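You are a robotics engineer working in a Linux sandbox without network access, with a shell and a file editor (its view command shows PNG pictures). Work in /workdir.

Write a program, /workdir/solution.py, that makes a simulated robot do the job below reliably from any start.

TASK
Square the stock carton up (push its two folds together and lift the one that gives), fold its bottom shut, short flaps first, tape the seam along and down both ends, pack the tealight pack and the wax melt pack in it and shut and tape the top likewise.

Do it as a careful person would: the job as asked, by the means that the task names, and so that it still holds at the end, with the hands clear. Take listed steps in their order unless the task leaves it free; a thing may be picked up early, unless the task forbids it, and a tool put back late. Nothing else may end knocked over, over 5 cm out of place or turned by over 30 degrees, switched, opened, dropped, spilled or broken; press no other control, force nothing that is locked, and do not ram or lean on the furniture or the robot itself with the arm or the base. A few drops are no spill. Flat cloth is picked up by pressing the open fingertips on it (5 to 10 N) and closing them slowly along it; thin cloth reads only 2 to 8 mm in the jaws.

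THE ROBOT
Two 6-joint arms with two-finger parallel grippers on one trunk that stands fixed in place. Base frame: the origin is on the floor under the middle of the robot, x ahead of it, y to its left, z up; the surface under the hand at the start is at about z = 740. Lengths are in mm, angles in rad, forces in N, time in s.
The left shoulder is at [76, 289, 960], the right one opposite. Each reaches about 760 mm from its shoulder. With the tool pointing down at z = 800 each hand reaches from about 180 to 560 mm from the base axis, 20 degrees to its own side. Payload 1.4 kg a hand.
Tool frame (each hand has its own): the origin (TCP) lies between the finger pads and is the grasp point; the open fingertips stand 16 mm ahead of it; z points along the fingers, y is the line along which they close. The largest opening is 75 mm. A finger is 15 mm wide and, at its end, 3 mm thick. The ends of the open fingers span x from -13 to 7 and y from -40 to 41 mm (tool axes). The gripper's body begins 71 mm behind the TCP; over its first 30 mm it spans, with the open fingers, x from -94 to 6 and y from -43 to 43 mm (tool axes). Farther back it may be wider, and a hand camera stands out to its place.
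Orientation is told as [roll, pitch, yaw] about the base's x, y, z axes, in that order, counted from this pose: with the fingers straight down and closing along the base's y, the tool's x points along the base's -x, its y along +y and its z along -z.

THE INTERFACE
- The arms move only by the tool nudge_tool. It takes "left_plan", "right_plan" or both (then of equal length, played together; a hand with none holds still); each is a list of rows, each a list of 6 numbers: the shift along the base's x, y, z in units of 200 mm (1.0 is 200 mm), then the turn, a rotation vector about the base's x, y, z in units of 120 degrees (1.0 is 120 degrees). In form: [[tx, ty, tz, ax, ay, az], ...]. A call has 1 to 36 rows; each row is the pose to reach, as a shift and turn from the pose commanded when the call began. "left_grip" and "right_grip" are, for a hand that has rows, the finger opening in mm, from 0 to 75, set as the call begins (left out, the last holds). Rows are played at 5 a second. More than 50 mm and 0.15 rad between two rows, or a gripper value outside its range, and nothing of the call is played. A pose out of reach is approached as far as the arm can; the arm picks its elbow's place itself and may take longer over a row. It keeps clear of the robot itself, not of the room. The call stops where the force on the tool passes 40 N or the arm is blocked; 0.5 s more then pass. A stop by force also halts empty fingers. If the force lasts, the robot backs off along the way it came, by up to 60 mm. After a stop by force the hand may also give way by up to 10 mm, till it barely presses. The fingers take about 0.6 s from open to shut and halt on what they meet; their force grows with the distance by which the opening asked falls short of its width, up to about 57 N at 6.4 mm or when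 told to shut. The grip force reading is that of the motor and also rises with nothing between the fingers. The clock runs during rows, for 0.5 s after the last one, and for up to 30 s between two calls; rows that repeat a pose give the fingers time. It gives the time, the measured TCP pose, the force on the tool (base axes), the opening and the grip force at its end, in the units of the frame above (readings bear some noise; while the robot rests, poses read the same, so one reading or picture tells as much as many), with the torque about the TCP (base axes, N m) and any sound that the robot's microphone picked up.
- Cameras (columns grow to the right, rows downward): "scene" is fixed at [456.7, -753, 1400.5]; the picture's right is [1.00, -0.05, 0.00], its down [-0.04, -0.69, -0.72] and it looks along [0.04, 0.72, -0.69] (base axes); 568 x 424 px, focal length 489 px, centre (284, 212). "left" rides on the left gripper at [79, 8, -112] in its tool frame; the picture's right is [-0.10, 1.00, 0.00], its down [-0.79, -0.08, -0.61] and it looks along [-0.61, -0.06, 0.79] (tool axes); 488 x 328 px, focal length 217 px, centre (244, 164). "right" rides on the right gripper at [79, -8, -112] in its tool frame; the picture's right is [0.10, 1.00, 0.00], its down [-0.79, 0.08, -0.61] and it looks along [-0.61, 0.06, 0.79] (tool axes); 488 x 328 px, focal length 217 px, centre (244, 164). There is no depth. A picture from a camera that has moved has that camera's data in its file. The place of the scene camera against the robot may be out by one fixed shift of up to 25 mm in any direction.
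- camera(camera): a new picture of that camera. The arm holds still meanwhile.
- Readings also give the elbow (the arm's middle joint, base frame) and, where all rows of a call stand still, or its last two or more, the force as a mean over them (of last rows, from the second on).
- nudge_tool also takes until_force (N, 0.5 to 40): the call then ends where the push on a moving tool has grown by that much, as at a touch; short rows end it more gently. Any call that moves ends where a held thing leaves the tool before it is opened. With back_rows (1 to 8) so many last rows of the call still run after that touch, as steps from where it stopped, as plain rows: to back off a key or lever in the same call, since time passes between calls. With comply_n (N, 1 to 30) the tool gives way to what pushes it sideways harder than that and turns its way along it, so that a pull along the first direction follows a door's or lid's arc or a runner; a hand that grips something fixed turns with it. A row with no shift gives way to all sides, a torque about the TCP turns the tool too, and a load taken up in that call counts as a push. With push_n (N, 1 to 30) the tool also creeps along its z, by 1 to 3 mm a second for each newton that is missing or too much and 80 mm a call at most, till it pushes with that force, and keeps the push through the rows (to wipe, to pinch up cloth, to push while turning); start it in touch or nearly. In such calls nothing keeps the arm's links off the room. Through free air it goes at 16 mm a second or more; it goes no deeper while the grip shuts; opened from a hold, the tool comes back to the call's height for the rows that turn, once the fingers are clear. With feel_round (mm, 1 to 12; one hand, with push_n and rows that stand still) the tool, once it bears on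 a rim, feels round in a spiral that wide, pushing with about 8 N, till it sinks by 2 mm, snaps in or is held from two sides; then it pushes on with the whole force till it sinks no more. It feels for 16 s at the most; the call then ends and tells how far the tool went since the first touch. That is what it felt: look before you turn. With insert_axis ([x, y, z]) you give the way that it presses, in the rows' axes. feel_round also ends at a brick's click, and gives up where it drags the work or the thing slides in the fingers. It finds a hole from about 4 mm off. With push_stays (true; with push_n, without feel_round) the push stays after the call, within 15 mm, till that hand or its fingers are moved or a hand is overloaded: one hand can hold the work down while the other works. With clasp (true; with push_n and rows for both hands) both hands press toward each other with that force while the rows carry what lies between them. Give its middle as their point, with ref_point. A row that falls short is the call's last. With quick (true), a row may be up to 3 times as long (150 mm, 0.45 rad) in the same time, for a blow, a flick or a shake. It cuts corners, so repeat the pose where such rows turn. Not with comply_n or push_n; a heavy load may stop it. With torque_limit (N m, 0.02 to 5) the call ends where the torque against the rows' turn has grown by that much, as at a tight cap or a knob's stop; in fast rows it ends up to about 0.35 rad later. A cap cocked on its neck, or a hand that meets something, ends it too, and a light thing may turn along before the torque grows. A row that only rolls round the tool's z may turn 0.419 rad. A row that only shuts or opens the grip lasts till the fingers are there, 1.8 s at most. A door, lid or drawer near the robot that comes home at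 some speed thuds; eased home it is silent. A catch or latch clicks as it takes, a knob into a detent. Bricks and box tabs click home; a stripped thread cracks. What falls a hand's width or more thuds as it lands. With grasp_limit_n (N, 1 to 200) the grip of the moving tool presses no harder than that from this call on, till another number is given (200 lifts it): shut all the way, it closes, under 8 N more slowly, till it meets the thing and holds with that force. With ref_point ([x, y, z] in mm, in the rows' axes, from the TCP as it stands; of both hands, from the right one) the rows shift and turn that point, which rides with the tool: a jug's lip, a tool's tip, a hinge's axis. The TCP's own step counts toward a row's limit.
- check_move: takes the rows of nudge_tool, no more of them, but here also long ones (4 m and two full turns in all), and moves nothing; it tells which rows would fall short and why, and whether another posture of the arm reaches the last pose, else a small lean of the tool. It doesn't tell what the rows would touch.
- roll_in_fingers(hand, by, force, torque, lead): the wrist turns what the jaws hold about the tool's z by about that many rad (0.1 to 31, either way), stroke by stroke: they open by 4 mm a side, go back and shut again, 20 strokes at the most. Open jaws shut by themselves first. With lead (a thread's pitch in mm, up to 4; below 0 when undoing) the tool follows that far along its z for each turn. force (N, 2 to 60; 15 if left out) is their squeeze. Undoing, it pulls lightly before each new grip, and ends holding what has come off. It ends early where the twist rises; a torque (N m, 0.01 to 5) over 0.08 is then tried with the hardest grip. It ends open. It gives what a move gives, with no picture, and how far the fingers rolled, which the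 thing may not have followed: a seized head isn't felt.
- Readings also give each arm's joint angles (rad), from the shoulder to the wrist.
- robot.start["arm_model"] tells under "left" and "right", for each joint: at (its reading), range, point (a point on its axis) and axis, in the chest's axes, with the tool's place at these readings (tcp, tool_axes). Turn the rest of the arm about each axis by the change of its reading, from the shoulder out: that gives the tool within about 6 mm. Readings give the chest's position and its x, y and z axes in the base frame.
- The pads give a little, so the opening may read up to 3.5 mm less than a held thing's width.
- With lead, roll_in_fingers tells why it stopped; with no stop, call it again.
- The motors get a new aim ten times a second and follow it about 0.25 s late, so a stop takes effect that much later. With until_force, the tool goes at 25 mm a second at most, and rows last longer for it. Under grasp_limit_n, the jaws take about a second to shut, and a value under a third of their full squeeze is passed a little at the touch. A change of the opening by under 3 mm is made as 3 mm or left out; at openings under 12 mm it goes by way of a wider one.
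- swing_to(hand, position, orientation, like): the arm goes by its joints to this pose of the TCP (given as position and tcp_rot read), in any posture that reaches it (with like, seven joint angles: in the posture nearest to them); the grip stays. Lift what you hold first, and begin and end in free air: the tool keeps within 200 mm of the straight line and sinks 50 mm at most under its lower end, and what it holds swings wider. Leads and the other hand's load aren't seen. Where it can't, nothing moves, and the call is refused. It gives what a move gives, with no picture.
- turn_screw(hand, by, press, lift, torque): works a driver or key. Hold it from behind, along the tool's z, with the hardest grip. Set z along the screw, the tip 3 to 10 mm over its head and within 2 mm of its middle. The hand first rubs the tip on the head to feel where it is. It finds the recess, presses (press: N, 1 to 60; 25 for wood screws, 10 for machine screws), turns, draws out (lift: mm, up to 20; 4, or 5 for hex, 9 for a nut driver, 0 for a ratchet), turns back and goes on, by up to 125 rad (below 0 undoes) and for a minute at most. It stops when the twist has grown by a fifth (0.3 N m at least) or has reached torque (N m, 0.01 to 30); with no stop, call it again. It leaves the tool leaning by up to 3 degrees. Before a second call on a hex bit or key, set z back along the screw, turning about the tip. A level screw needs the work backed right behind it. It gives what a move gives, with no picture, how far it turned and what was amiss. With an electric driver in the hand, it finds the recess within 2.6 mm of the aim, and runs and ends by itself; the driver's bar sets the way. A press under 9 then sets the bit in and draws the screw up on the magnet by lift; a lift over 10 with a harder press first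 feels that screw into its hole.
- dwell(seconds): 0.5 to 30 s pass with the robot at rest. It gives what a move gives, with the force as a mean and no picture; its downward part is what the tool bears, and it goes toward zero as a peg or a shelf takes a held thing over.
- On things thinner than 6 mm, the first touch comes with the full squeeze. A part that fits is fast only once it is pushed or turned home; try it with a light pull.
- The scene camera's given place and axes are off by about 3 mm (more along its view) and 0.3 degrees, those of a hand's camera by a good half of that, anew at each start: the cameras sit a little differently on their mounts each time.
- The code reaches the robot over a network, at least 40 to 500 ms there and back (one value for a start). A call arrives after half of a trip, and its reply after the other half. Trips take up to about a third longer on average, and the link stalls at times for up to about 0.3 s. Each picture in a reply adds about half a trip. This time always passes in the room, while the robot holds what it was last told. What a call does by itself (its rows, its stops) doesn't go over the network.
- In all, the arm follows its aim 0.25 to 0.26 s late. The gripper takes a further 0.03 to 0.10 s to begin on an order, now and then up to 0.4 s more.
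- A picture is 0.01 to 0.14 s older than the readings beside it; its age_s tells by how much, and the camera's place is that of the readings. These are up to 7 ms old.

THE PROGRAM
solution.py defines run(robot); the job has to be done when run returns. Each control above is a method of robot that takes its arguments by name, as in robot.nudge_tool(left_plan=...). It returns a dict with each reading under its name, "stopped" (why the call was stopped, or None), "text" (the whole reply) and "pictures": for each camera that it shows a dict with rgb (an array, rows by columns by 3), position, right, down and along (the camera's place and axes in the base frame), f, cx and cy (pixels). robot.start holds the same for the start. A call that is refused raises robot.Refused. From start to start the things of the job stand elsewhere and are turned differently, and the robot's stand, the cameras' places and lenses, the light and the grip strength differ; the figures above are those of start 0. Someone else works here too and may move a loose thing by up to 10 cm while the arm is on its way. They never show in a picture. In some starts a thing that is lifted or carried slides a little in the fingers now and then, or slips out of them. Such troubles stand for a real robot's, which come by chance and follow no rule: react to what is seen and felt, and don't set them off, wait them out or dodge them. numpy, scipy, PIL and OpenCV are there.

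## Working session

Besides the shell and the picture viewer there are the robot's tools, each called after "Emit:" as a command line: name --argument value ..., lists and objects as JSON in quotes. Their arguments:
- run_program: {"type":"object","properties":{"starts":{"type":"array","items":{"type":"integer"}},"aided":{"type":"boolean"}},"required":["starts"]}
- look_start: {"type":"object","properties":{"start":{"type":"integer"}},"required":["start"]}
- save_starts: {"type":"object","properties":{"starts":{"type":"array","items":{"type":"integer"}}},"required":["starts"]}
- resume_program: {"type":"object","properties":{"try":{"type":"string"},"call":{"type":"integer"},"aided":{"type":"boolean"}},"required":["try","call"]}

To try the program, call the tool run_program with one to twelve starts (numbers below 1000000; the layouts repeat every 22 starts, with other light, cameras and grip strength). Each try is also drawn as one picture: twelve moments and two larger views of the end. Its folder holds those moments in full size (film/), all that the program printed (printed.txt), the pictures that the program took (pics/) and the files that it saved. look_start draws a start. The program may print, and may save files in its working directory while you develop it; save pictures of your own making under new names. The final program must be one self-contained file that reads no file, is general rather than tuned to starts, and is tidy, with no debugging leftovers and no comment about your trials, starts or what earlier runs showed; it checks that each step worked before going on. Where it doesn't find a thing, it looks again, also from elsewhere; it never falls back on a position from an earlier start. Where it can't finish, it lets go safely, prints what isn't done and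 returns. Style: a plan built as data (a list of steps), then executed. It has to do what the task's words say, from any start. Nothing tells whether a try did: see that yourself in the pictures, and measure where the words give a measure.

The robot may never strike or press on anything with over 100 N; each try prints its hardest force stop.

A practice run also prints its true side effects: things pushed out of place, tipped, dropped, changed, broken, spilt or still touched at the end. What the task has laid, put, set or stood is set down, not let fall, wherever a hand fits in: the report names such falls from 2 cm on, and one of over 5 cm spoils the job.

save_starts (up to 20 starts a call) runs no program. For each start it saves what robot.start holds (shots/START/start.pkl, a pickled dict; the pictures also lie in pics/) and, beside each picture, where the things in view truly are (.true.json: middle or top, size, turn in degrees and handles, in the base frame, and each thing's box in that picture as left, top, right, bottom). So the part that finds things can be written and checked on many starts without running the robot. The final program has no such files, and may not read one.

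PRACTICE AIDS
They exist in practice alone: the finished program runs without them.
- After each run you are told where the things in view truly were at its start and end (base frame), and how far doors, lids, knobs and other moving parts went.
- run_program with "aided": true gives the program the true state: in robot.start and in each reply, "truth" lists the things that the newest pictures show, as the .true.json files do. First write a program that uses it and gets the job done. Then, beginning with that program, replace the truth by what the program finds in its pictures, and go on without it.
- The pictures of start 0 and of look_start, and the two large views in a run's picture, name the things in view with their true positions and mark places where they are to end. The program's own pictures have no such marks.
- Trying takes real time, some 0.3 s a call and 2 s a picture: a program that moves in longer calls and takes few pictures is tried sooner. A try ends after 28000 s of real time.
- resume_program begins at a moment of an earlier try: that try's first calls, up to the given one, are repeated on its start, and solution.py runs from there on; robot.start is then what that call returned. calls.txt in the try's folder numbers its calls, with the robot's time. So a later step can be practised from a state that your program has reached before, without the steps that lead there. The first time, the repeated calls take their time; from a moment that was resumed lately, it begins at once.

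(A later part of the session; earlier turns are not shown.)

```bash
cd /workdir && cat src/b_see.py src/c_things.py
```

```text
# ---------------------------------------------------------------- seeing

HIDDEN, DARK, PALE, FLOOR, CARD, ORANGE, YELLOW, TEAL, BLUE = range(9)
CORNERS = np.array(list(itertools.product((-1, 1), repeat=3)), float)
FINGER = [(5, 16, 3), (-7, 16, 3), (-92, -65, 26), (-92, -78, 26), (7, -78, 26)]  # x, z, thickness
CALIBRATION_SPREAD = np.tile([0.7, 0.5, 0.6, 1.5, 2.0, 2.5, 2.0, 2.0, 2.0], 2)   # joints, then the camera's mount
GOOD_FIT = 0.7


def block(centre, a, b, c):
    """Corners of a block with these half edges."""
    return centre + CORNERS @ np.array([a, b, c])


def chroma(rgb):
    """Log ratios red to green and green to blue, and the brightness, all against the table's white."""
    image = cv2.GaussianBlur(rgb, (0, 0), 0.8) + 4
    red, green, blue = np.log(image).transpose(2, 0, 1)
    a, b, light = red - green, green - blue, image[..., 1]
    white = (abs(a - 0.04) < 0.07) & (abs(b - 0.06) < 0.08) & (light > 0.6 * np.percentile(light, 98))
    if white.sum() < 1000:
        return a - 0.04, b - 0.06, light / 200
    return a - np.median(a[white]), b - np.median(b[white]), light / np.percentile(light[white], 70)


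def colour_classes(a, b, light):
    classes = np.full(a.shape, DARK, np.uint8)
    classes[(abs(a) < 0.15) & (abs(b) < 0.17) & (light > 0.42)] = PALE
    classes[(a > 0.2) & (b < 0.8 * a)] = FLOOR
    classes[(a > 0.08) & (b > 0.15) & (b >= 0.8 * a)] = CARD
    classes[(a > 0.33) & (b > 0.55)] = ORANGE
    classes[(a > 0.05) & (b > 0.6) & (b > 2.7 * a)] = YELLOW
    classes[(a < -0.25) & (abs(b) < 0.17)] = TEAL
    classes[(a < -0.15) & (b < -0.17)] = BLUE
    return classes


class View:
    """A hand camera's picture, sorted into colour classes, and where it was taken from."""

    def __init__(self, hand, picture, read_pose, opening, calibration):
        self.hand, self.rgb = hand, np.asarray(picture["rgb"], np.float32)
        self.focal, self.middle = picture["f"], vec(picture["cx"], picture["cy"]) - 0.5
        self.joints = inverse(hand, read_pose)[0]
        self.mount = read_pose[1].T @ (vec(*picture["position"]) - read_pose[0])
        self.mount_axes = read_pose[1].T @ np.column_stack([picture["right"], picture["down"], picture["along"]])
        self.place(calibration)
        self.redness, yellowness, self.light = chroma(self.rgb)
        self.classes = colour_classes(self.redness, yellowness, self.light)
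        own = [np.array([(x, s * (opening / 2 + k * t), z) for x, z, t in FINGER for k in (0, 1)]) for s in (-1, 1)]
        own.append(block(vec(-44, 0, -86), 50 * X, 43 * Y, 15 * Z))
        fingers = cv2.dilate(self.outline([part @ self.pose[1].T + self.pose[0] for part in own]), np.ones((5, 5)))
        self.classes[(fingers > 0) & (self.classes <= PALE)] = HIDDEN

    def place(self, calibration):
        """Sets the camera's place from the arm's joint offsets (degrees) and the shift of its mount."""
        self.pose, points, axes = chain(self.hand, self.joints + np.radians(calibration[:6]))
        p, R = self.pose
        self.centre, self.axes, self.wrist = p + R @ (self.mount + calibration[6:]), R @ self.mount_axes, points[-1]
        levers = np.block([[axes.T, np.zeros((3, 3))], [np.radians(np.cross(axes, self.wrist - points)).T, R]])
        self.levers = np.hstack([levers * (self.hand == hand) for hand in HANDS])

    def project(self, points, error=None):
        """Pixels of points; error is the camera's turn about the wrist (degrees) and its shift."""
        if error is not None:
            points = (points - self.wrist - error[3:]) @ spin(np.radians(error[:3])) + self.wrist
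        local = (points - self.centre) @ self.axes
        return self.middle + self.focal * local[..., :2] / np.maximum(local[..., 2:], 5)

    def outline(self, parts, error=None):
        mask = np.zeros(self.rgb.shape[:2], np.uint8)
        for part in parts:
            hull = cv2.convexHull(np.round(self.project(part, error) * 8).astype(np.int32))
            cv2.fillConvexPoly(mask, hull, 1, shift=3)
        return mask

    @staticmethod
    def sample(image, pixels, how=cv2.INTER_NEAREST):
        return cv2.remap(image, pixels.astype(np.float32), None, how, borderValue=0)

    def evidence(self, own, ground):
        """1 where a pixel has a thing's colour, -1 where it has that of the ground, else 0."""
        return np.isin(self.classes, own).astype(np.float32) - np.isin(self.classes, ground)

    def match_edges(self, own, ground, parts, error, reach):
        """Pairs points on the outline of convex parts with the nearest edge between their colours and the ground.

        Gives the points (as two corners and a share), their normals, the edges' pixels and how many points show.
        """
        corners = self.project(np.vstack(parts), error)
        pairs, share, start = [], [], 0
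        for part in parts:
            hull = start + cv2.convexHull(corners[start:start + len(part)].astype(np.float32), returnPoints=False)[:, 0]
            for pair in zip(hull, np.roll(hull, -1)):
                n = min(round(norm(corners[pair[1]] - corners[pair[0]]) / 5), 80)
                pairs += [pair] * n
                share += [(k + 0.5) / n for k in range(n)]
            start += len(part)
        pairs, share = np.array(pairs or [(0, 1)]), np.array(share or [0.5])[:, None]
        sides = corners[pairs[:, 1]] - corners[pairs[:, 0]]
        points = corners[pairs[:, 0]] + share * sides
        normals = sides[:, ::-1] * vec(1, -1) / (np.linalg.norm(sides, axis=1, keepdims=True) + 1e-9)

        def across(image, middles, steps, how=cv2.INTER_NEAREST):
            return self.sample(image, middles[:, None] + normals[:, None] * steps[:, None], how)

        outer = ~across(self.outline(parts, error), points, vec(2, 4)).any(1)
        shows = outer & (across(self.classes, points, vec(-3, 3)) > DARK).all(1)
        classes = across(self.classes, points, np.arange(-reach - 4, reach + 5))
        inside, outside, n = np.isin(classes, own), np.isin(classes, ground), 2 * reach + 1
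        score = sum(inside[:, k:k + n] * 1.0 + outside[:, 8 - k:8 - k + n] for k in range(4))
        best = np.argmax(score - 1.5 * abs(np.arange(n) - reach) / reach, 1)
        found = outer & (score[np.arange(len(best)), best] >= 6)
        rough = points + normals * (best - reach)[:, None]
        profile = across(self.rgb, rough, np.arange(-3, 4), cv2.INTER_LINEAR)
        contrast = profile[:, :1] - profile[:, -1:]
        mix = ((profile - profile[:, -1:]) * contrast).sum(2) / ((contrast ** 2).sum(2) + 1)
        edges = rough + normals * (np.clip(mix, 0, 1).sum(1, keepdims=True) - 3.5)
        return pairs[found], share[found], normals[found], edges[found], (shows | found).sum()


def fit(views, model, guess, spread, calibrate=False, reaches=(24, 16, 10, 6, 4, 4)):
    """Fits model(values) -> [(own colours, ground colours, convex parts)] to the outlines in the views.

    Gives the values, followed by corrections to the arms' calibration if asked for,
    and the share of the outline that agrees with the pictures.
    """
    n = len(guess)
    spread = np.r_[spread, CALIBRATION_SPREAD if calibrate else []]
    m = len(spread)
    spread = np.r_[spread, np.tile(np.repeat([0.5, 1.5], 3), len(views))]
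    prior = np.r_[guess, np.zeros(len(spread) - n)]

    def error(x, k):
        return x[m + 6 * k:m + 6 * k + 6] + (views[k].levers @ x[n:m] if calibrate else 0)

    def misfit(x):
        corners = [np.vstack(group[2]) for group in model(x[:n])]
        out = []
        for k, index, (pairs, share, normals, edges, _) in matches:
            ends = views[k].project(corners[index], error(x, k))[pairs]
            out.append(((ends[:, 0] * (1 - share) + ends[:, 1] * share - edges) * normals).sum(1))
        return np.concatenate(out)

    x = prior
    for reach in reaches:
        matches = [(k, index, view.match_edges(*group, error(x, k), reach))
                   for k, view in enumerate(views) for index, group in enumerate(model(x[:n]))]
        r = misfit(x)
        slopes = np.column_stack([(misfit(x + 0.01 * change) - r) / 0.01 for change in np.diag(spread)])
        step, scale = np.zeros(len(x)), reach / 4
        for _ in range(6):
            weighted = slopes.T / (1 + ((r + slopes @ step) / scale) ** 2) / (2 * scale) ** 2
            step = -np.linalg.solve(weighted @ slopes + np.eye(len(x)), weighted @ r + (x - prior) / spread)
        x = x + step * spread
    return x[:m], (abs(misfit(x)) < 2).sum() / max(sum(match[2][-1] for match in matches), 15)


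def search(views, model, rest, period, pitch):
    """The few likeliest values [x, y, yaw, *rest] of a model, anywhere on the table."""
    places = np.array([(x, y, 0) for x in np.arange(220, 860, pitch) for y in np.arange(-780, 560, pitch)], float)
    images = [[view.evidence(*group[:2]) for view in views] for group in model(np.r_[0, 0, 0, rest])]
    best = []
    for yaw in np.arange(-period / 2, period / 2, 15):
        score = np.zeros(len(places))
        for (_, _, parts), evidence in zip(model(np.r_[0, 0, yaw, rest]), images):
            points = np.vstack([0.75 * part + 0.25 * part.mean(0) for part in parts])
            points = places[:, None] + points[::1 + 2 * (len(points) > 40)]
            score += sum(view.sample(image, view.project(points)).mean(1) for view, image in zip(views, evidence))
        best.append((score.max(), np.r_[places[score.argmax(), :2], yaw, rest]))
    return [values for _, values in sorted(best, key=lambda entry: -entry[0])[:4]]


def locate(views, model, guess, spread, period=180, pitch=20, calibrate=False):
    """Fits a model near the guess (x is None: no guess), or wherever it fits best; gives values and agreement."""
    fits = [] if guess[0] is None else [fit(views, model, guess, spread, calibrate)]
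    if not fits or fits[0][1] < 0.8:
        fits += [fit(views, model, start, spread, calibrate) for start in search(views, model, guess[3:], period, pitch)]
    return max(fits, key=lambda result: result[1] + 0.12 * (result is fits[0]))


# ---------------------------------------------------------------- the things

GROUND = (PALE, FLOOR)
CARD_THICK, FLAP = 3.5, 80.0
HALF_LONG, HALF_WIDE = 110.0, 80.0     # inside
SHORT_HINGE, LONG_HINGE = 47.0, 51.0   # from the carton's middle
OPEN, SHUT = (0, 0, 0, 0), (90, 90, 90, 90)
FLAT = 88.0                            # the skew of the flat carton


def carton_parts(skew, upper, lower):
    """Walls and flaps with x along the carton, y across it and z toward the upper flaps.

    Flap angles count inward from open, in the order +x, -x, +y, -y.
    """
    wide, out, t = vec(sin(skew), cos(skew), 0), vec(cos(skew), -sin(skew), 0), CARD_THICK / 2
    walls = [(s * HALF_LONG * X, s * out, HALF_WIDE * wide, SHORT_HINGE) for s in (1, -1)]
    walls += [(s * HALF_WIDE * wide, s * Y, HALF_LONG * X, LONG_HINGE) for s in (1, -1)]
    parts = []
    for (inner, outward, along, hinge), *angles in zip(walls, upper, lower):
        parts.append(block(inner + t * outward, along, t * outward, hinge * Z))
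        for end, angle in zip((Z, -Z), angles):
            a, b = cos(angle) * end - sin(angle) * outward, sin(angle) * end + cos(angle) * outward
            parts.append(block(inner + hinge * end + FLAP / 2 * a + t * b, 0.985 * along, FLAP / 2 * a, t * b))
    return parts


class Carton:
    """The carton on the table, standing or lying with its upper flaps toward the robot.

    At yaw 0 it runs from right to left; its upper flaps then come as left, right, near, far.
    """

    def __init__(self, values, standing, lower):
        self.values, self.standing, self.lower = np.array(values, float), standing, lower
        self.yaw, self.skew, self.flaps = self.values[2], self.values[3], self.values[4:]
        self.along = rot(Z, self.yaw) @ Y
        self.away = np.cross(self.along, Z)
        up = Z if standing else -self.away
        axes = np.column_stack([self.along, np.cross(up, self.along), up])
        parts = np.array(carton_parts(self.skew, self.flaps, lower)) @ axes.T
        base = parts if standing else parts[::3]
        self.centre = vec(*self.values[:2], TABLE - base[..., 2].min())
        self.parts = list(parts + self.centre)
        self.top = self.centre + (LONG_HINGE + CARD_THICK) * Z

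    def model(self, values):
        return [((CARD, ORANGE), GROUND, Carton(values, self.standing, self.lower).parts)]

    def beside(self, point):
        """How far a point lies outside the walls, seen from above."""
        offset = point - self.centre
        return max(abs(offset @ self.along) - HALF_LONG, abs(offset @ self.away) - HALF_WIDE)

    def changed(self, place=None, yaw=None, skew=None, flaps=None, standing=None, lower=None):
        """The carton as it should be after a step."""
        def pick(new, old):
            return old if new is None else new
        values = np.r_[pick(place, self.centre)[:2], pick(yaw, self.yaw), pick(skew, self.skew), pick(flaps, self.flaps)]
        return Carton(values, pick(standing, self.standing), pick(lower, self.lower))


def read_flaps(views, carton):
    """The upper flaps' angles that best fill the carton's outline; flaps that don't show keep theirs."""
    evidence = [view.evidence((CARD, ORANGE), GROUND) for view in views]
    flaps = carton.flaps.copy()

    def score(index, angle):
        parts = carton.changed(flaps=np.where(np.arange(4) == index, angle, flaps)).parts
        return sum(image[view.outline(parts) > 0].sum() for view, image in zip(views, evidence))

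    for index in (2, 3, 0, 1):
        flaps[index] = max([flaps[index], *range(-15, 91, 15)],
                           key=lambda angle: score(index, angle) - 6 * abs(angle - carton.flaps[index]))
    return flaps


def find_carton(views, expected):
    """The carton as the views show it, and how well it agrees with them."""
    spread = vec(30, 30, 15, 1 if expected.skew > 80 else 8, *[8 if expected.standing else 1] * 4)
    values, agreement = locate(views, expected.model, expected.values, spread)
    if expected.standing:
        values[4:] = read_flaps(views, Carton(values, True, expected.lower))
        values, agreement = fit(views, expected.model, values, spread, reaches=(12, 8, 4, 4))
    return Carton(values, expected.standing, expected.lower), agreement


def slot_darkness(views, carton):
    """How dark the flat carton is where the slots of its upper layer lie if it is the way round that it is given."""
    spots = np.array([[carton.centre + (30 + a) * carton.along + f * carton.away + 4 * Z for a in np.arange(-8, 9.0)]
                      for f in (-115, -100, -85, -70, 70, 85, 100, 115)])
    dips = []
    for view in views:
        pixels = view.project(spots)
        light, classes = view.sample(view.light, pixels, cv2.INTER_LINEAR), view.sample(view.classes, pixels)
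        dips += [1 - row.min() / row.max() for row, kinds in zip(light, classes) if kinds[0] == kinds[-1] == CARD]
    return np.mean(dips or [0])


def find_table_edge(views):
    """How far ahead of the robot the table's near edge lies."""
    xs = np.arange(170, 520, 4.0)
    spots = np.array([[(x, y, TABLE) for y in np.arange(-450, 450, 10.0)] for x in xs])
    classes = np.hstack([view.sample(view.classes, view.project(spots)) for view in views])
    balance = (classes == FLOOR).sum(1) - (classes == PALE).sum(1).astype(float)
    return xs[np.argmax(np.cumsum(balance))]


def tape_on(views, spots, sideways, facing):
    """Which of these spots, on a face of the carton, are redder than the card to both sides of them."""
    samples = spots[:, None] + sideways * vec(-52, -9, 9, 52)[:, None]
    taped = np.zeros(len(spots), bool)
    for view in views:
        if unit(view.centre - spots.mean(0)) @ facing > 0.15:
            red = view.sample(view.redness, view.project(samples))
            taped |= red[:, 1:3].min(1) > np.maximum(red[:, ::3].max(1), 0.1) + 0.03
    return taped


def tape_cover(views, carton):
    """The taped share of the seam and of the stretch down each end."""
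    seam = carton.top + np.linspace(-100, 100, 21)[:, None] * carton.along
    shares = [tape_on(views, seam, carton.away, Z).mean()]
    for side in (1, -1):
        end = carton.top + side * (HALF_LONG + CARD_THICK) * carton.along - np.linspace(12, 40, 8)[:, None] * Z
        shares.append(tape_on(views, end, carton.away, side * carton.along).mean())
    return shares


class Pack:
    """A pack by its colour and size, lying at values = (x, y, heading of its length)."""

    def __init__(self, name, colour, size):
        self.name, self.colour, self.size = name, colour, vec(*size)
        self.values, self.floor = [None] * 3, TABLE

    @property
    def centre(self):
        return vec(*self.values[:2], self.floor + self.size[2] / 2)

    @property
    def axis(self):
        return rot(Z, self.values[2]) @ X

    def model(self, values):
        body = block(vec(*values[:2], self.floor + self.size[2] / 2), *(rot(Z, values[2]) * self.size / 2).T)
        return [((self.colour,), (PALE, FLOOR, CARD), [body])]

    def sits_at(self, view, seat):
        """Whether the held pack still has its seat: its middle along the tool's x and z, and its tilt."""
        def model(values):
            p, R = view.pose
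            body = block(p + R @ vec(values[0], 0, values[1]), *(R @ rot(Y, values[2]) * self.size / 2).T)
            return [((self.colour,), (PALE, FLOOR, CARD), [body])]

        values, agreement = fit([view], model, seat, vec(12, 4, 6))
        return agreement > 0.5 and all(abs(values - seat) < (15, 10, 10))

    def find(self, views):
        """Looks for it as it lay, and then tipped over."""
        for _ in range(2):
            values, agreement = locate(views, self.model, self.values, vec(30, 30, 30), pitch=15)
            if agreement > 0.55:
                self.values = values
                return True
            self.tip_over()
        return False

    def tip_over(self):
        self.size = self.size[[0, 2, 1]]

    def distance(self, point):
        """How far a point lies from the pack, seen from above."""
        offset = point - self.centre
        beyond = abs(vec(offset @ self.axis, offset @ np.cross(Z, self.axis))) - self.size[:2] / 2
        return norm(np.maximum(beyond, 0))


# The tape gun lies on its side: x runs from the handle to the roller, z across the tape.
GUN_MIDDLE, GUN_WEIGHT, HANDLE_WIDTH = TABLE + 29, 3.9, 20.0
ROLLER, ROLLER_RADIUS = vec(141.5, -50.5, 0), 12.0
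GUN_GRIP, GUN_MASS = vec(-55, -17, -7), vec(15, -17, -7)
RING = np.array([(cos(a), sin(a), 0) for a in range(0, 360, 18)])
ROLL = np.vstack([vec(37, 9.5, z) + 53 * RING for z in (-26, 24.5)])
CORE = vec(37, 9.5, 24) + 37 * RING
HANDLE = block(vec(-87, -17.5, 0), 65 * X, 9.5 * Y, 15 * Z)


def gun_lying(values):
    return vec(*values[:2], GUN_MIDDLE), rot(Z, values[2])


def slipped(gun, slip):
    """The gun after it has slid along its x and z and sagged about the fingers."""
    p, R = gun
    return swung((p + R @ vec(slip[0], 0, slip[1]), R), p + R @ GUN_GRIP, rot(R[:, 1], slip[2]))


def gun_model(values):
    return gun_parts(gun_lying(values))


def gun_parts(gun):
    p, R = gun
    return [((BLUE,), GROUND, [HANDLE @ R.T + p]), ((BLUE,), (ORANGE, CARD), [CORE @ R.T + p]),
            ((ORANGE, CARD), GROUND, [ROLL @ R.T + p])]
```

```bash
cd /workdir && cat src/f_job.py src/i_plan.py
```

```text
# ---------------------------------------------------------------- the job

# Camera offsets from what is watched (x, y, z, roll), given for the left hand.
LOOKOUTS = [(-170, 230, 290, 0), (-230, 170, 240, 20), (-40, 280, 270, -10)]
SURVEY = [{LEFT: ((520, 130), (-220, 150, 340, 0)), RIGHT: ((480, -330), (-200, 170, 340, 0))},
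          {LEFT: ((480, -120), (-70, 330, 290, -20)), RIGHT: ((500, -520), (-190, -40, 330, 30))},
          {LEFT: ((540, 60), (-260, 130, 260, 50)), RIGHT: ((480, -180), (-70, 330, 290, -20))},
          {LEFT: ((480, -60), (-190, 230, 330, -30)), RIGHT: ((480, -250), (-230, 200, 250, 50))}]
FLAT_PLACE, PACKING_PLACE = vec(520, -120, TABLE), (450, 85)
BOTTOM_PLACE, TOP_PLACE = (475, -75, 56), (476, -32, 58)   # x, y and yaw at which both arms reach along the seam
PACK_GRIP, CLASP, HOLD_DOWN = 28.0, 9.0, 22.0
TOP_PRESS, WALL_PRESS, MOST_WALL_PRESS = 10.0, 7.5, 10.0
LONG_FOLD = [(12, 4.5), (24, 6.5), (40, 6.5), (58, 6.5), (75, 7.5), (90, 10)]   # angle, force
CLEAR_HEIGHT = TABLE + 215
FOLDED = 36.0   # long flaps that have sprung back no farther than this reach under the open fingertips


class Job:
    """What is known of the things on the table, and how they are found and carried."""

    def __init__(self, robot):
        self.arms = Arms(robot)
        self.packs = {"tealight": Pack("tealight pack", YELLOW, (125, 46, 40)),
                      "wax melt": Pack("wax melt pack", TEAL, (95, 54, 36))}
        self.carton = self.gun = self.gun_home = self.edge = self.set_down = None
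        self.slip = np.zeros(3)

    def attempt(self, action, *arguments):
        """Gives what went wrong, or None."""
        try:
            action(*arguments)
        except (Trouble, self.arms.robot.Refused) as trouble:
            return str(trouble)
        return None

    def watch(self, target, offset, hands=HANDS, **options):
        self.arms.travel({hand: lookout(hand, target, offset) for hand in hands}, **options)
        self.arms.regain()
        return self.arms.look(*hands)

    def survey(self):
        """Finds everything on the table, and from the same pictures how the arms and cameras are off."""
        self.arms.travel({hand: within_reach(hand, raised(self.arms.aim[hand], 30)) for hand in HANDS})
        self.arms.regain()
        self.arms.calibration, views = {hand: np.zeros(9) for hand in HANDS}, []
        for spots in SURVEY:
            self.arms.travel({hand: lookout(hand, vec(*spot, TABLE), offset) for hand, (spot, offset) in spots.items()},
                             grip=75, hold=1)
            views += self.arms.look(*HANDS)

        def recalibrate(corrections):
            for hand, correction in zip(HANDS, corrections.reshape(2, 9)):
                self.arms.calibration[hand] = correction
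            for view in views:
                view.place(self.arms.calibration[view.hand])

        flat, firm = Carton([0, 0, 0, FLAT, *OPEN], False, OPEN), [1] * 5
        values, agreement = locate(views, flat.model, [None, *flat.values[1:]], vec(30, 30, 15, *firm), calibrate=True)
        require(agreement > GOOD_FIT, "the flat carton is not to be seen")
        recalibrate(values[8:])
        flat = Carton(values[:8], False, OPEN)
        flat = max(flat, flat.changed(yaw=wrap(flat.yaw + 180)), key=lambda carton: slot_darkness(views, carton))
        tealight, wax = self.packs.values()
        require(tealight.find(views) and wax.find(views), "a pack is not to be seen")
        self.gun = None
        require(self.find_gun(views), "the tape gun is not to be seen")

        def everything(v):
            return flat.model(v[:8]) + tealight.model(v[8:11]) + wax.model(v[11:14]) + gun_model(v[14:17])

        recalibrate(np.zeros(18))
        guess, spread = np.r_[flat.values, tealight.values, wax.values, self.gun], vec(9, 9, 3, *firm, *[9, 9, 3] * 3)
        values = fit(views, everything, guess, spread, calibrate=True)[0]
        recalibrate(values[17:])
        self.carton, self.edge = Carton(values[:8], False, OPEN), find_table_edge(views)
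        tealight.values, wax.values, self.gun = values[8:17].reshape(3, 3)
        self.gun_home = None

    def see_carton(self, *expected, lookouts=LOOKOUTS):
        """Looks from both sides, and from elsewhere if need be, for the carton in one of these states."""
        expected, views = expected or (self.carton,), []
        for offset in lookouts:
            views += self.watch(expected[0].centre, offset)
            for state in expected:
                carton, agreement = find_carton(views, state)
                if agreement > GOOD_FIT:
                    self.carton = carton
                    return views
        raise Trouble("the carton is not to be seen as it should be")

    def confirm_carton(self, *hands):
        """A last look, just before the hands touch it, that the carton is still where it was."""
        carton, spread = self.carton, vec(5, 5, 3, 2, *[5 if self.carton.standing else 1] * 4)
        values, agreement = fit(self.arms.look(*hands or HANDS), carton.model, carton.values, spread, reaches=(12, 8, 4, 4))
        require(agreement > 0.42 and displacement(values, carton.values) < 25, "the carton has been moved")

    # ------------------------------------------------------------ the packs

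    def see_pack(self, pack):
        """Looks for a pack where it was, then from elsewhere and into the carton."""
        views = []
        for offset in [(-170, 60, 300, 0)] + LOOKOUTS:
            views += self.watch(pack.centre, offset, [LEFT])
            if pack.find(views):
                return
        if self.carton.standing:
            self.arms.travel({LEFT: over_carton(self.carton)})
            if pack.find(self.arms.look(LEFT)):
                return
        raise Trouble(f"the {pack.name} is not to be seen")

    def pull_nearer(self, pack):
        """Draws a pack that is out of reach in by its near end; one that lies crosswise is raked in on a curve."""
        arms, out = self.arms, unit(level(pack.centre - BASE[LEFT]))
        slant = wrap(pack.values[2] - heading(out), 180)
        axis, toward = rot(Z, slant) @ out, rot(Z, slant - np.clip(slant, -12, 12)) @ out
        end = level(pack.centre) - pack.size[0] / 2 * axis + (TABLE + 27) * Z
        pose, goal = reaching(end + 16 * axis, toward), reaching(end - 85 * out, out)
        if pose and goal:
            arms.travel({LEFT: within_reach(LEFT, moved(pose, 70 * Z - 60 * toward))}, grip=75)
            arms.go({LEFT: [moved(pose, -45 * toward), pose]}, step=15, hold=1)
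            arms.grip([LEFT], 0, PACK_GRIP, hold=5)
            arms.go({LEFT: goal}, step=15, may_slip=True)
            arms.grip([LEFT], 75)
            arms.go({LEFT: moved(goal, 70 * Z - 40 * out)})
            pack.values = vec(*(end + (pack.size[0] / 2 - 101) * out)[:2], heading(out))
        else:
            turn = -1 if -70 < slant < 0 else 1
            axis = axis * turn * np.copysign(1, slant)
            corner = level(pack.centre) - pack.size[0] / 2 * axis + pack.size[1] / 2 * turn * np.cross(axis, Z)
            path = [raking(corner + 15 * out - 25 * turn * np.cross(Z, out) + (TABLE + 17) * Z, turn)]
            require(path[0], f"the {pack.name} is out of reach")
            path.append(moved(path[0], 25 * turn * np.cross(Z, out)))
            for _ in range(7):
                p, R = path[-1]
                path.append(raking(p + 16 * R[:, 2] + 24 * R[:, 0], turn) or path[-1])
            arms.travel({LEFT: moved(path[0], 70 * Z - 20 * out)}, grip=0)
            arms.go({LEFT: path[0]}, step=20, hold=1)
            arms.go({LEFT: path[1:] + [moved(path[-1], 60 * Z - 15 * path[-1][1][:, 0])]}, step=12)
            pack.values = pack.values + level(path[-1][0] - path[1][0])
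        self.see_pack(pack)

    def take_pack(self, pack, height, shift=0.0):
        """Grasps a pack with the TCP at this height and lifts it; gives the grasp as (point, axis, lean)."""
        arms = self.arms
        for _ in range(6):
            grasp = pack_grasp(pack, height, shift)
            if grasp is None:
                self.pull_nearer(pack)
                continue
            pose, before = holding_pack(*grasp), pack.centre
            arms.travel({LEFT: [within_reach(LEFT, raised(pose, 150)), raised(pose, 70)]}, grip=75, hold=1)
            if not pack.find(arms.look(LEFT)):
                self.see_pack(pack)
            elif norm(pack.centre - before) < 15 and pack_grasp(pack, height, shift):
                break
        else:
            raise Trouble(f"the {pack.name} can't be reached")
        point, axis, lean = pack_grasp(pack, height, shift)
        pose = holding_pack(point, axis, lean)
        arms.go({LEFT: [raised(pose, 45), pose]}, step=20, hold=1)
        arms.settle(LEFT, pose)
        arms.grip([LEFT], 0, PACK_GRIP, hold=5)
        self.set_down = lambda: self.lower_pack(pack, point, axis, lean)
        if abs(arms.opening(LEFT) - pack.size[2]) < 3:
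            pack.tip_over()
        require(abs(arms.opening(LEFT) - pack.size[1]) < 7, f"the {pack.name} is not in the fingers")
        arms.go({LEFT: pushing(LEFT, raised(pose, 45), 2 * Z)}, step=15)
        return point, axis, lean

    def lower_pack(self, pack, point, axis, lean):
        pose = holding_pack(point, axis, lean)
        self.arms.travel({LEFT: pushing(LEFT, raised(pose, 45), 2 * Z)})
        self.arms.go({LEFT: raised(pose, -1)}, step=12, hold=1)
        self.arms.grip([LEFT], 75)
        self.set_down = None
        self.arms.go({LEFT: raised(pose, 70)})

    def set_aside(self, pack):
        """Lays a pack at the left, clear of the carton's way and within easy reach."""
        slots = [vec(max(self.edge + 85, 400), y, TABLE) for y in (420, 330)]
        if min(norm(level(pack.centre - slot)) for slot in slots) < 25 and abs(pack.axis @ X) > 0.95:
            return
        other = next(other for other in self.packs.values() if other is not pack)
        slot = max(slots, key=lambda slot: min(55, *(other.distance(slot + a * X) for a in (-60, 0, 60))))
        point, axis, lean = self.take_pack(pack, TABLE + 27)
        self.lower_pack(pack, slot - (point - pack.centre) @ axis * X + 27 * Z, -X, lean)
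        pack.values = vec(*slot[:2], 0)
        if not pack.find(self.arms.look(LEFT)):
            self.see_pack(pack)
        require(norm(level(pack.centre - slot)) < 25, f"the {pack.name} is not where it was laid")

    def set_packs_aside(self):
        for pack in sorted(self.packs.values(), key=lambda pack: norm(level(pack.centre - BASE[LEFT]))):
            self.set_aside(pack)

    # ------------------------------------------------------------ the tape gun

    def find_gun(self, views):
        values, agreement = locate(views, gun_model, [None] * 3 if self.gun is None else self.gun, vec(30, 30, 15), 360, 15)
        if agreement > 0.55:
            self.gun = values
        return agreement > 0.55

    def see_gun(self):
        views = []
        for offset in [(-170, -30, 300, 0)] + LOOKOUTS:
            views += self.watch(gun_lying(self.gun)[0], offset, [RIGHT])
            if self.find_gun(views):
                return
        raise Trouble("the tape gun is not to be seen")

    def take_gun(self, lean):
        arms = self.arms
        for _ in range(4):
            before = self.gun
            arms.travel({RIGHT: within_reach(RIGHT, raised(holding_gun(gun_lying(before), lean), 100))}, grip=60, hold=1)
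            if not self.find_gun(arms.look(RIGHT)):
                self.see_gun()
            elif norm(self.gun[:2] - before[:2]) < 15:
                break
        else:
            raise Trouble("the tape gun doesn't stay put")
        place, gun = self.gun, gun_lying(self.gun)
        pose = holding_gun(gun, lean)
        require(room(RIGHT, pose) > 0, "the tape gun can't be taken where it lies")
        arms.go({RIGHT: [raised(pose, 50), pose]}, step=20, hold=1)
        arms.settle(RIGHT, pose)
        arms.grip([RIGHT], 0)
        self.set_down = lambda: self.lay_gun(place, lean)
        require(abs(arms.opening(RIGHT) - HANDLE_WIDTH) < 5, "the tape gun is not in the fingers")
        arms.go({RIGHT: bearing_gun(raised(gun, 35 if lean else 90), lean)}, step=15)

    def see_slip(self, lean):
        """Sees how far the gun has slid and sagged in the fingers."""
        views = self.arms.look(RIGHT)
        held = gun_in_hand(views[0].pose, lean)
        fits = [fit(views, lambda slip: gun_parts(slipped(held, slip)), vec(0, 0, sag), vec(6, 4, 10)) for sag in (0, 14, 28)]
        slip, agreement = max(fits, key=lambda result: result[1])
        self.slip = slip * (agreement > 0.5)

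    def lay_gun(self, place, lean):
        self.arms.travel({RIGHT: bearing_gun(raised(gun_lying(place), 50 if lean else 110), lean)}, step=30)
        self.see_slip(lean)
        gun = slipped(gun_lying(place), -self.slip * (abs(self.slip[2]) > 6))
        self.arms.go({RIGHT: [bearing_gun(raised(gun, 12), lean), raised(holding_gun(gun, lean), -2)]}, step=12, hold=1)
        self.arms.grip([RIGHT], 60)
        self.gun, self.set_down = np.array(place), None
        self.arms.go({RIGHT: within_reach(RIGHT, raised(holding_gun(gun, lean), 100))})
        if not self.find_gun(self.arms.look(RIGHT)):
            self.see_gun()

    def shift_gun(self, place):
        if displacement(self.gun, place) > 25:
            ends = gun_lying(self.gun), gun_lying(place)
            lean = next((a for a in (20, 30) if room(RIGHT, *(raised(holding_gun(g, a), 40) for g in ends)) > 0.15), 40)
            self.take_gun(lean)
            if self.gun_home is None:
                self.gun_home = self.gun
            self.lay_gun(place, lean)
            require(displacement(self.gun, place) < 35, "the tape gun is not where it was laid")

    def ready_gun(self):
        """Turns the gun so that the hand can take it the way round that taping needs."""
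        self.shift_gun(vec(max(420, self.edge + 80), -500, 50))

    def return_gun(self):
        if self.gun_home is not None:
            self.shift_gun(self.gun_home)


PLAN = [
    ("find the things", Job.survey),
    ("set the packs aside", Job.set_packs_aside),
    ("slide the flat carton into place", Job.slide_flat),
    ("lay the tape gun ready", Job.ready_gun),
    ("square the carton up", Job.square_up),
    ("stand it bottom up", Job.stand_up, 460, -60),
    ("fold the bottom's short flaps", Job.fold_bottom_short_flaps),
    ("fold the bottom's long flaps", Job.fold_long_flaps, *BOTTOM_PLACE),
    ("tape the bottom", Job.seal, *BOTTOM_PLACE),
    ("lay the carton on its side", Job.lay_down),
    ("stand it on its bottom", Job.stand_up, *PACKING_PLACE),
    ("spread the top's short flaps", Job.spread_short_flaps),
    ("pack the tealight pack", Job.put_in, "tealight", 31),
    ("pack the wax melt pack", Job.put_in, "wax melt", -29),
    ("fold the top's short flaps", Job.fold_top_short_flaps),
    ("fold the top's long flaps", Job.fold_long_flaps, *TOP_PLACE),
    ("tape the top", Job.seal, *TOP_PLACE),
    ("put the tape gun back", Job.return_gun),
]
ATTEMPTS = 4


def carry_out(job, name, step, *arguments):
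    """Tries a step till it has worked, and after each failure sees how things stand; tells whether it did."""
    for _ in range(ATTEMPTS):
        trouble = job.attempt(step, job, *arguments)
        if trouble is None:
            return True
        print(f"Could not {name}: {trouble}")
        if all(job.attempt(job.back_off) for _ in range(ATTEMPTS)):
            return False
        if job.carton is not None:
            job.attempt(job.see_carton)
    job.attempt(job.return_gun)
    return False


def run(robot):
    job = Job(robot)
    for index, entry in enumerate(PLAN):
        if not carry_out(job, *entry):
            print("Not done:", "; ".join(name for name, *_ in PLAN[index:]))
            break
    if job.set_down is None:
        job.attempt(job.clear_hands)
```

```bash
cd /workdir && cat src/g_carton.py
```

```text
    # ------------------------------------------------------------ squaring up and turning

    def slide_flat(self):
        """Slides the flat carton under two fingertips until it lies straight before the robot."""
        for _ in range(6):
            self.see_carton()
            centre, yaw, goal = level(self.carton.centre) + TABLE * Z, wrap(self.carton.yaw), FLAT_PLACE.copy()
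            if abs(yaw) < 5 and norm(centre - goal) < 22:
                return
            turn = -np.clip(yaw, -50, 50)
            if abs(yaw) > 50:
                goal[0] = min(goal[0], self.edge + 245)
            lead = np.clip(0.4 * (goal - centre)[1], 0, 60) * (abs(yaw) < 45) * self.carton.along

            def tip(hand, share, height, force=0.0):
                offset = rot(Z, turn * share) @ (lead + rot(Z, -turn / 2) @ (100 * SIDE[hand] * Y))
                return pressing(hand, centre + (goal - centre) * share + offset + height * Z, force)

            self.arms.travel(each(tip, 0, 80), grip=0)
            self.confirm_carton()
            self.arms.go(each(lambda hand: [tip(hand, 0, 25), tip(hand, 0, 9, 7)]), step=15, hold=1)
            self.arms.go(each(lambda hand: [tip(hand, share, 9, 7) for share in np.linspace(0.2, 1.05, 5)]), step=15, hold=1)
            self.arms.go(each(lambda hand: [tip(hand, 1, 25), tip(hand, 1, 130)]))
            self.carton = self.carton.changed(place=goal, yaw=yaw + turn)
        raise Trouble("the carton doesn't slide into place")

    def square_up(self):
        """Pushes the two folds together, lifts the right one, and bends it past square so that it stays."""
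        if self.carton.skew > 70:
            self.slide_flat()
        arms, carton = self.arms, self.carton
        right, away, start = -carton.along, carton.away, 90 - carton.skew
        fixed = level(carton.centre) - (HALF_LONG + HALF_WIDE * sin(carton.skew)) * right + TABLE * Z
        stop = tool(1.1 * right + 0.1 * away - Z, -away)

        def fold(angle):
            return fixed + (222 + 160 * cos(angle)) * right + 160 * sin(angle) * Z

        def lifter(point, angle):
            overhang = np.interp(angle, (0, 45, 90, 135), (0, 0.32, 0.32, 0))
            return tip_at(point, tool(overhang * right + 0.4 * away - Z, -away))

        def squeezing(stages):
            lines = [(angle, force * unit(fold(angle) - fixed)) for angle, force in stages]
            return {LEFT: [pushing(LEFT, tip_at(fixed, stop), level(push) - 2 * Z) for _, push in lines],
                    RIGHT: [pushing(RIGHT, lifter(fold(angle) - 4 * Z, angle), -push) for angle, push in lines]}

        first = start * (start > 20)
        arms.travel({LEFT: tip_at(fixed - 25 * right + 100 * Z, stop), RIGHT: lifter(fold(first) + 20 * right + 100 * Z, 0)},
                    grip=0)
        self.confirm_carton()
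        arms.go({LEFT: tip_at(fixed - 15 * right - 2 * Z, stop), RIGHT: lifter(fold(first) + 18 * right - 2 * Z, 0)}, step=15)
        if not first:
            for stages in ([(0, 5), (0, 12)], [(6, 18), (12, 27)]):
                arms.go(squeezing(stages), step=10, hold=1)
        stages = [(25, 16), (40, 11), (60, 8), (80, 7), (100, 7), (115, 8), (128, 9), (138, 10)]
        arms.go(squeezing([(angle, force) for angle, force in stages if angle > first]), step=10, hold=5)
        paths = squeezing([(120, 4), (100, 0)])
        paths[LEFT][1:] = [tip_at(fixed - out * right + up * Z, stop) for out, up in ((30, 10), (70, 40), (70, 120))]
        paths[RIGHT] += [lifter(fold(80) + 25 * right + 5 * Z, 0), lifter(fold(80) + 70 * right - 40 * away + 40 * Z, 0)]
        arms.go(paths, step=15)
        self.see_carton(*[carton.changed(place=fixed + (HALF_LONG + HALF_WIDE * sin(skew)) * right, skew=skew)
                          for skew in (2, 45, FLAT)])
        require(abs(self.carton.skew) < 12, "the carton is not square")

    def stand_up(self, x, y):
        """Pinches both short flaps of the lying carton and rolls it till it stands with them on top."""
        arms, carton = self.arms, self.carton
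        if carton.standing:
            return
        foot, margin = (TOP_WALL, 70) if carton.lower == SHUT else (FLAP_REACH, 98)
        goal = vec(max(x, self.edge + margin), y, 0)
        start = level(carton.centre) + max(5, min(570, self.edge + 325) - carton.centre[0]) * carton.away

        def pinch(hand, roll, dip, reach, height=0.0, lift=0.0, centre=start):
            turn = rot(Z, -carton.yaw * roll / 90) @ rot(carton.along, roll)
            middle = centre + (goal - centre) * roll / 90 + (TABLE + SIDE_WALL * cos(roll) + foot * sin(roll) + height) * Z
            p = middle + turn @ (SIDE[hand] * (HALF_LONG + CARD_THICK / 2) * carton.along - reach * carton.away - 5 * Z)
            return pushing(hand, (p, turn @ tool(carton.away * cos(dip) - Z * sin(dip), -Z)), lift * Z)

        def shut(*hands):
            arms.grip(hands, 0)
            require(all(arms.opening(hand) > 1 for hand in hands), "a flap is not in the fingers")

        here, lift = level(carton.centre), 1.0
        arms.travel(each(pinch, 0, 50, 165, 130, centre=here), grip=50)
        self.confirm_carton()
        arms.travel(each(pinch, 0, 30, 156, 15, centre=here))
        arms.go(each(lambda hand: [pinch(hand, 0, 26, 132, centre=here), pinch(hand, 0, 17, 124)]), step=10, hold=1)
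        shut(*HANDS)
        arms.go(each(lambda hand: [pinch(hand, roll, 17, 126, 8, lift) for roll in (0, 10, 20, 30, 45)]), step=15, hold=1)
        for hand in HANDS:
            arms.grip([hand], 16)
            arms.go({hand: [pinch(hand, 45, -5, 122, 5), pinch(hand, 45, -28, 106, 4)]}, turn=0.08, hold=1)
            shut(hand)
        arms.go(each(lambda hand: [pinch(hand, roll, -28, 106, 12, lift) for roll in (50, 60, 70, 80, 90)]), step=15, hold=1)
        arms.go(each(pinch, 90, -28, 106, -2), step=8, hold=1)
        arms.grip(HANDS, 40)
        arms.go(each(lambda hand: [pinch(hand, 90, -28, 150), pinch(hand, 90, -35, 180)]))
        self.see_carton(carton.changed(place=goal, yaw=0, standing=True), carton)
        require(self.carton.standing, "the carton doesn't stand")

    def clasp(self, middle, yaw):
        """Sets a fingertip on each end wall, to both sides of a point."""
        self.arms.travel(each(clasping, middle + 110 * Z, yaw, gap=50, outward=28), grip=0)
        self.confirm_carton()
        self.arms.go(each(lambda hand: [clasping(hand, middle, yaw, gap=gap) for gap in (22, 5)]))
        self.arms.go(each(clasping, middle, yaw, CLASP), step=10)

    def turn_to(self, x, y, yaw, leeway=1):
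        """Slides and turns the standing carton between two fingertips."""
        for _ in range(3):
            carton = self.carton
            goal = vec(max(x, self.edge + 92), y, carton.centre[2])
            if abs(carton.yaw - yaw) < 6 * leeway and norm(carton.centre - goal) < 25 * leeway:
                return

            def tips(hand, share, force=0.0, gap=0.0):
                middle = carton.centre + (goal - carton.centre) * share + 10 * Z
                return clasping(hand, middle, carton.yaw + (yaw - carton.yaw) * share, force, gap)

            self.clasp(carton.centre + 10 * Z, carton.yaw)
            self.arms.go(each(lambda hand: [tips(hand, share, CLASP) for share in np.linspace(0.125, 1.03, 8)]),
                         step=12, turn=0.07, hold=1)
            self.arms.go(each(lambda hand: [tips(hand, 1), tips(hand, 1, gap=22)]), step=12)
            self.arms.go(each(clasping, goal + 110 * Z - 40 * rot(Z, yaw) @ X, yaw, gap=50, outward=32))
            self.see_carton(carton.changed(place=goal, yaw=yaw))
        require(abs(self.carton.yaw - yaw) < 10, "the carton doesn't turn")

    def lay_down(self):
        """Rolls the carton away over its far edge, clasped near its taped end, till its open end faces the robot."""
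        carton = self.carton
        if not carton.standing:
            return
        hold = vec(-SIDE_WALL - 58, 0, FLAP_REACH + 10)
        first, last = level(carton.centre) + SIDE_WALL * carton.away, vec(530 - FLAP_REACH, -60, 0)

        def tips(hand, roll, force=CLASP, gap=0.0, height=0.0):
            yaw = carton.yaw * (1 - roll / 90)
            pivot = first + (last - first) * roll / 90 + (TABLE + height + np.interp(roll, (0, 35, 90), (0, 5, -2))) * Z
            middle = pivot + rot(Z, yaw) @ rot(Y, roll) @ hold
            return clasping(hand, middle, yaw, force, gap, 22 + roll / 7, 0.5 * (force > 0))

        self.clasp(first + TABLE * Z + rot(Z, carton.yaw) @ hold, carton.yaw)
        self.arms.go(each(lambda hand: [tips(hand, roll) for roll in range(10, 91, 10)]), step=10, hold=2)
        self.arms.go(each(lambda hand: [tips(hand, 90, 0), tips(hand, 90, 0, 25), tips(hand, 90, 0, 50, 80)]), step=15)
        self.see_carton(carton.changed(last + FLAP_REACH * X, 0, flaps=OPEN, standing=False, lower=SHUT), carton)
        require(not self.carton.standing, "the carton doesn't lie down")

    # ------------------------------------------------------------ flaps

    def bend_short_flaps(self, hands, angles):
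        """Pinches the upright short flaps and bends them about their creases."""
        carton = self.carton

        def pinch(hand, angle, above=0.0):
            hinge = carton.centre + SIDE[hand] * HALF_LONG * carton.along + SHORT_HINGE * Z
            p = hinge + SIDE[hand] * CARD_THICK / 2 * carton.along + (68 + above) * Z
            R = leaning(hand, carton.along, 0, 35 if angles[0] > 0 else 25)
            return swung((p, R), hinge, rot(carton.away, SIDE[hand] * angle))

        self.arms.go({hand: pinch(hand, 0) for hand in hands}, step=15, hold=1)
        self.arms.grip(hands, 0)
        require(all(self.arms.opening(hand) > 1 for hand in hands), "a flap is not in the fingers")
        self.arms.go({hand: [pinch(hand, angle) for angle in angles] for hand in hands}, may_slip=True)
        self.arms.grip(hands, 40)
        self.arms.go({hand: pinch(hand, angles[-1] * 0.7, 42) for hand in hands})

    def above_short_flap(self, hand):
        point = self.carton.centre + SIDE[hand] * HALF_LONG * self.carton.along + (FLAP_REACH + 45) * Z
        return point, leaning(hand, self.carton.along, 0, 32)

    def push_short_flaps(self, hands, start):
        def path(hand):
            return [at_short_flap(hand, self.carton, angle, min(5.5, 1 + (angle - start) / 4.5))
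                    for angle in (*np.linspace(start, 55, 5), 70, 85, 100, 115)]

        self.arms.go({hand: path(hand) for hand in hands}, step=12, hold=1)

    def crease(self, hand, gap=20):
        """Squeezes a short flap toward its wall, far enough for it to spring back to about level."""
        for angle, force, opening in [(130, 3, 55), (150, 2, 35), (185 - gap, 1, gap)]:
            self.arms.go({hand: at_short_flap(hand, self.carton, angle, force, opening=opening)},
                         step=8, hold=2, grip=opening, grasp_limit_n=22)
        require(self.arms.pose(hand)[0][2] < at_short_flap(hand, self.carton, 95)[0][2], "a short flap doesn't go down")

    def leave_short_flap(self, hand):
        carton = self.carton
        self.arms.go({hand: at_short_flap(hand, carton, 122)}, step=10, grip=75, grasp_limit_n=200)
        self.arms.go({hand: [at_short_flap(hand, carton, 90), at_short_flap(hand, carton, 60, gap=15),
                             at_short_flap(hand, carton, 0, gap=20, radius=100)]})

    def fold_bottom_short_flaps(self):
        """The open tube shears at a touch, so the first flap is bent in by a pinch, and then wedges it."""
        arms, carton = self.arms, self.carton

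        def backstop(gap):
            point = on_flap(carton, carton.along, 0, -20, gap)[0]
            return tip_at(point, leaning(LEFT, carton.along, 50, 25))

        arms.travel({LEFT: at_short_flap(LEFT, carton, 0, gap=50, opening=0, radius=105, inward=25),
                     RIGHT: self.above_short_flap(RIGHT)}, grip={LEFT: 0, RIGHT: 45})
        self.confirm_carton()
        arms.go({LEFT: [backstop(40), backstop(6)]})
        if carton.flaps[1] < 20:
            self.bend_short_flaps([RIGHT], (15, 30, 44))
        arms.go({RIGHT: at_short_flap(RIGHT, carton, 10, gap=20, radius=110)})
        arms.go({RIGHT: at_short_flap(RIGHT, carton, 15, gap=15)}, grip=75, hold=1)
        self.push_short_flaps([RIGHT], 18)
        self.crease(RIGHT)
        arms.go({LEFT: [backstop(40), at_short_flap(LEFT, carton, 0, gap=20)]}, grip=75)
        self.push_short_flaps([LEFT], 0)
        self.crease(LEFT)
        self.leave_short_flap(RIGHT)
        self.leave_short_flap(LEFT)
        self.see_carton(carton.changed(flaps=(90, 90, *carton.flaps[2:])))
        require(min(self.carton.flaps[:2]) > 70, "the short flaps are not folded in")

    def fold_top_short_flaps(self):
        """The packs keep the left flap from being creased, so it is held down till the far flap lies over it."""
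        arms, carton = self.arms, self.carton
        arms.travel(each(at_short_flap, carton, -15, gap=25, radius=115), grip=75)
        self.confirm_carton()
        arms.go(each(at_short_flap, carton, -15, gap=20))
        self.push_short_flaps(HANDS, -10)
        holding = moved(at_short_flap(LEFT, carton, 102, 4), -18 * carton.away)
        arms.go({LEFT: holding}, step=10)
        self.crease(RIGHT, gap=26)
        arms.wait(20)
        self.leave_short_flap(RIGHT)
        arms.travel({RIGHT: raised(at_far_corner(carton, 10, 70), 25)}, grip=55)
        arms.go({RIGHT: [at_far_corner(carton, 0, 55), at_far_corner(carton, 0)]}, step=15, hold=1)
        arms.grip([RIGHT], 0)
        require(arms.opening(RIGHT) > 1, "the far flap is not in the fingers")
        arms.go({RIGHT: [at_far_corner(carton, angle) for angle in (15, 30, 45, 56, 66, 38)]}, step=10, turn=0.08, may_slip=True)
        arms.grip([RIGHT], 30)
        arms.go({RIGHT: at_far_corner(carton, 32, 70), LEFT: raised(holding, 105)}, step=20)
        self.see_carton(carton.changed(flaps=(88, 90, 0, 32)))
        require(min(self.carton.flaps[:2]) > 70 and self.carton.flaps[3] > 18, "the flaps don't stay folded in")

    def fold_long_flaps(self, *place):
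        """One after the other, while the other hand backs the opposite wall."""
        self.turn_to(*place)
        arms, carton = self.arms, self.carton

        def at_wall(hand, force=0.0, gap=0.0):
            return at_long_flap(hand, carton, 0, -12, force, gap)

        arms.travel(each(at_long_flap, carton, 0, 100, gap=50), grip=0)
        self.confirm_carton()
        for hand, other, rest in ((RIGHT, LEFT, carton.flaps[2]), (LEFT, RIGHT, carton.flaps[3])):
            stages = [(rest, 1)] + [(angle, min(force, (angle - rest) / 2.6)) for angle, force in LONG_FOLD if angle > rest]
            arms.go({hand: at_long_flap(hand, carton, rest, 64, gap=18), other: at_wall(other, gap=18)})
            arms.go({hand: [at_long_flap(hand, carton, angle, np.interp(angle, (45, 90), (64, 52)), force)
                            for angle, force in stages],
                     other: [at_wall(other, force * cos(angle)) for angle, force in stages]}, step=12, hold=4)
            arms.go({hand: [at_long_flap(hand, carton, 70, 50, gap=10), at_long_flap(hand, carton, 35, 70, gap=35),
                            at_long_flap(hand, carton, 0, 60, gap=30)], other: at_wall(other, gap=30)})
        arms.go(each(at_long_flap, carton, 0, 100, gap=60))
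        self.see_carton(carton.changed(flaps=(90, 90, 48, 48)))
        require(min(self.carton.flaps[2:]) > FOLDED, "the long flaps are not folded in")

    # ------------------------------------------------------------ packing

    def spread_short_flaps(self):
        self.arms.travel(each(self.above_short_flap), grip=45)
        self.confirm_carton()
        self.bend_short_flaps(HANDS, (-12, -24, -35, -18))
        self.see_carton(self.carton.changed(flaps=(-12, -12, 0, 0)))

    def put_in(self, name, aside):
        """Sets a pack on the carton's floor, this far beyond its middle and toward the left, clear of the right flap."""
        arms, pack = self.arms, self.packs[name]
        arms.travel({RIGHT: resting(RIGHT)})
        self.see_pack(pack)
        if self.carton.beside(pack.centre) < 0:
            return
        if (pack.centre - self.carton.centre) @ self.carton.along < 190 + 65 * abs(pack.axis @ self.carton.along):
            self.turn_to(PACKING_PLACE[0], -70, 0)
        self.set_aside(pack)
        self.turn_to(*PACKING_PLACE, 0, leeway=2)
        grip_height, off_middle = pack.size[2] - 5, (pack.size[0] - 95) / 3
        point, axis, lean = self.take_pack(pack, TABLE + grip_height, -off_middle)
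        require(lean < 15, f"the {pack.name} is not held upright")
        carton, floor, lower_pack = self.carton, TABLE + 2 * CARD_THICK, self.set_down
        lifted = within_reach(LEFT, raised(holding_pack(point, axis, lean), 210))

        def carrying(height, aside=0.0, along=16.0, extra=0.0, weight=2.0):
            p = level(carton.centre) + aside * carton.away + along * carton.along + (floor + grip_height + height) * Z
            pose = swung(holding_pack(p, carton.along, lean - 3 + extra), p, rot(carton.along, -aside / 3.5))
            return pushing(LEFT, within_reach(LEFT, pose), weight * Z)

        def check_hold():
            seat = vec(off_middle, pack.size[2] / 2 - 5, lean)
            require(pack.sits_at(*arms.look(LEFT), seat), f"the {pack.name} has slid in the fingers")

        def carry_back():
            arms.go({LEFT: carrying(205, along=10, extra=8)}, step=20)
            arms.travel({LEFT: lifted}, step=30)
            self.set_down = lower_pack
            lower_pack()

        arms.go({LEFT: lifted})
        check_hold()
        self.set_down = carry_back
        arms.travel({LEFT: [carrying(205, along=170, extra=6), carrying(205, along=10, extra=8)]}, step=30)
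        check_hold()
        self.confirm_carton(LEFT)
        arms.go({LEFT: [carrying(145, along=-off_middle, extra=5), carrying(85, along=0), carrying(50, along=10),
                        carrying(48, aside)]}, step=15)
        arms.go({LEFT: carrying(2, aside, weight=0)}, step=10, hold=1)
        arms.grip([LEFT], pack.size[1] + 10)
        self.set_down = None
        place = carton.centre + aside * carton.away + (16 + off_middle) * carton.along
        pack.values, pack.floor = vec(*place[:2], heading(carton.along)), floor
        arms.go({LEFT: [carrying(50, aside, weight=0), carrying(60, along=5, weight=0), carrying(120, along=5, weight=0),
                        carrying(175, along=20, extra=14, weight=0)]}, step=20)
        require(pack.find(arms.look(LEFT)), f"the {pack.name} is not in the carton")
        self.see_carton()
```

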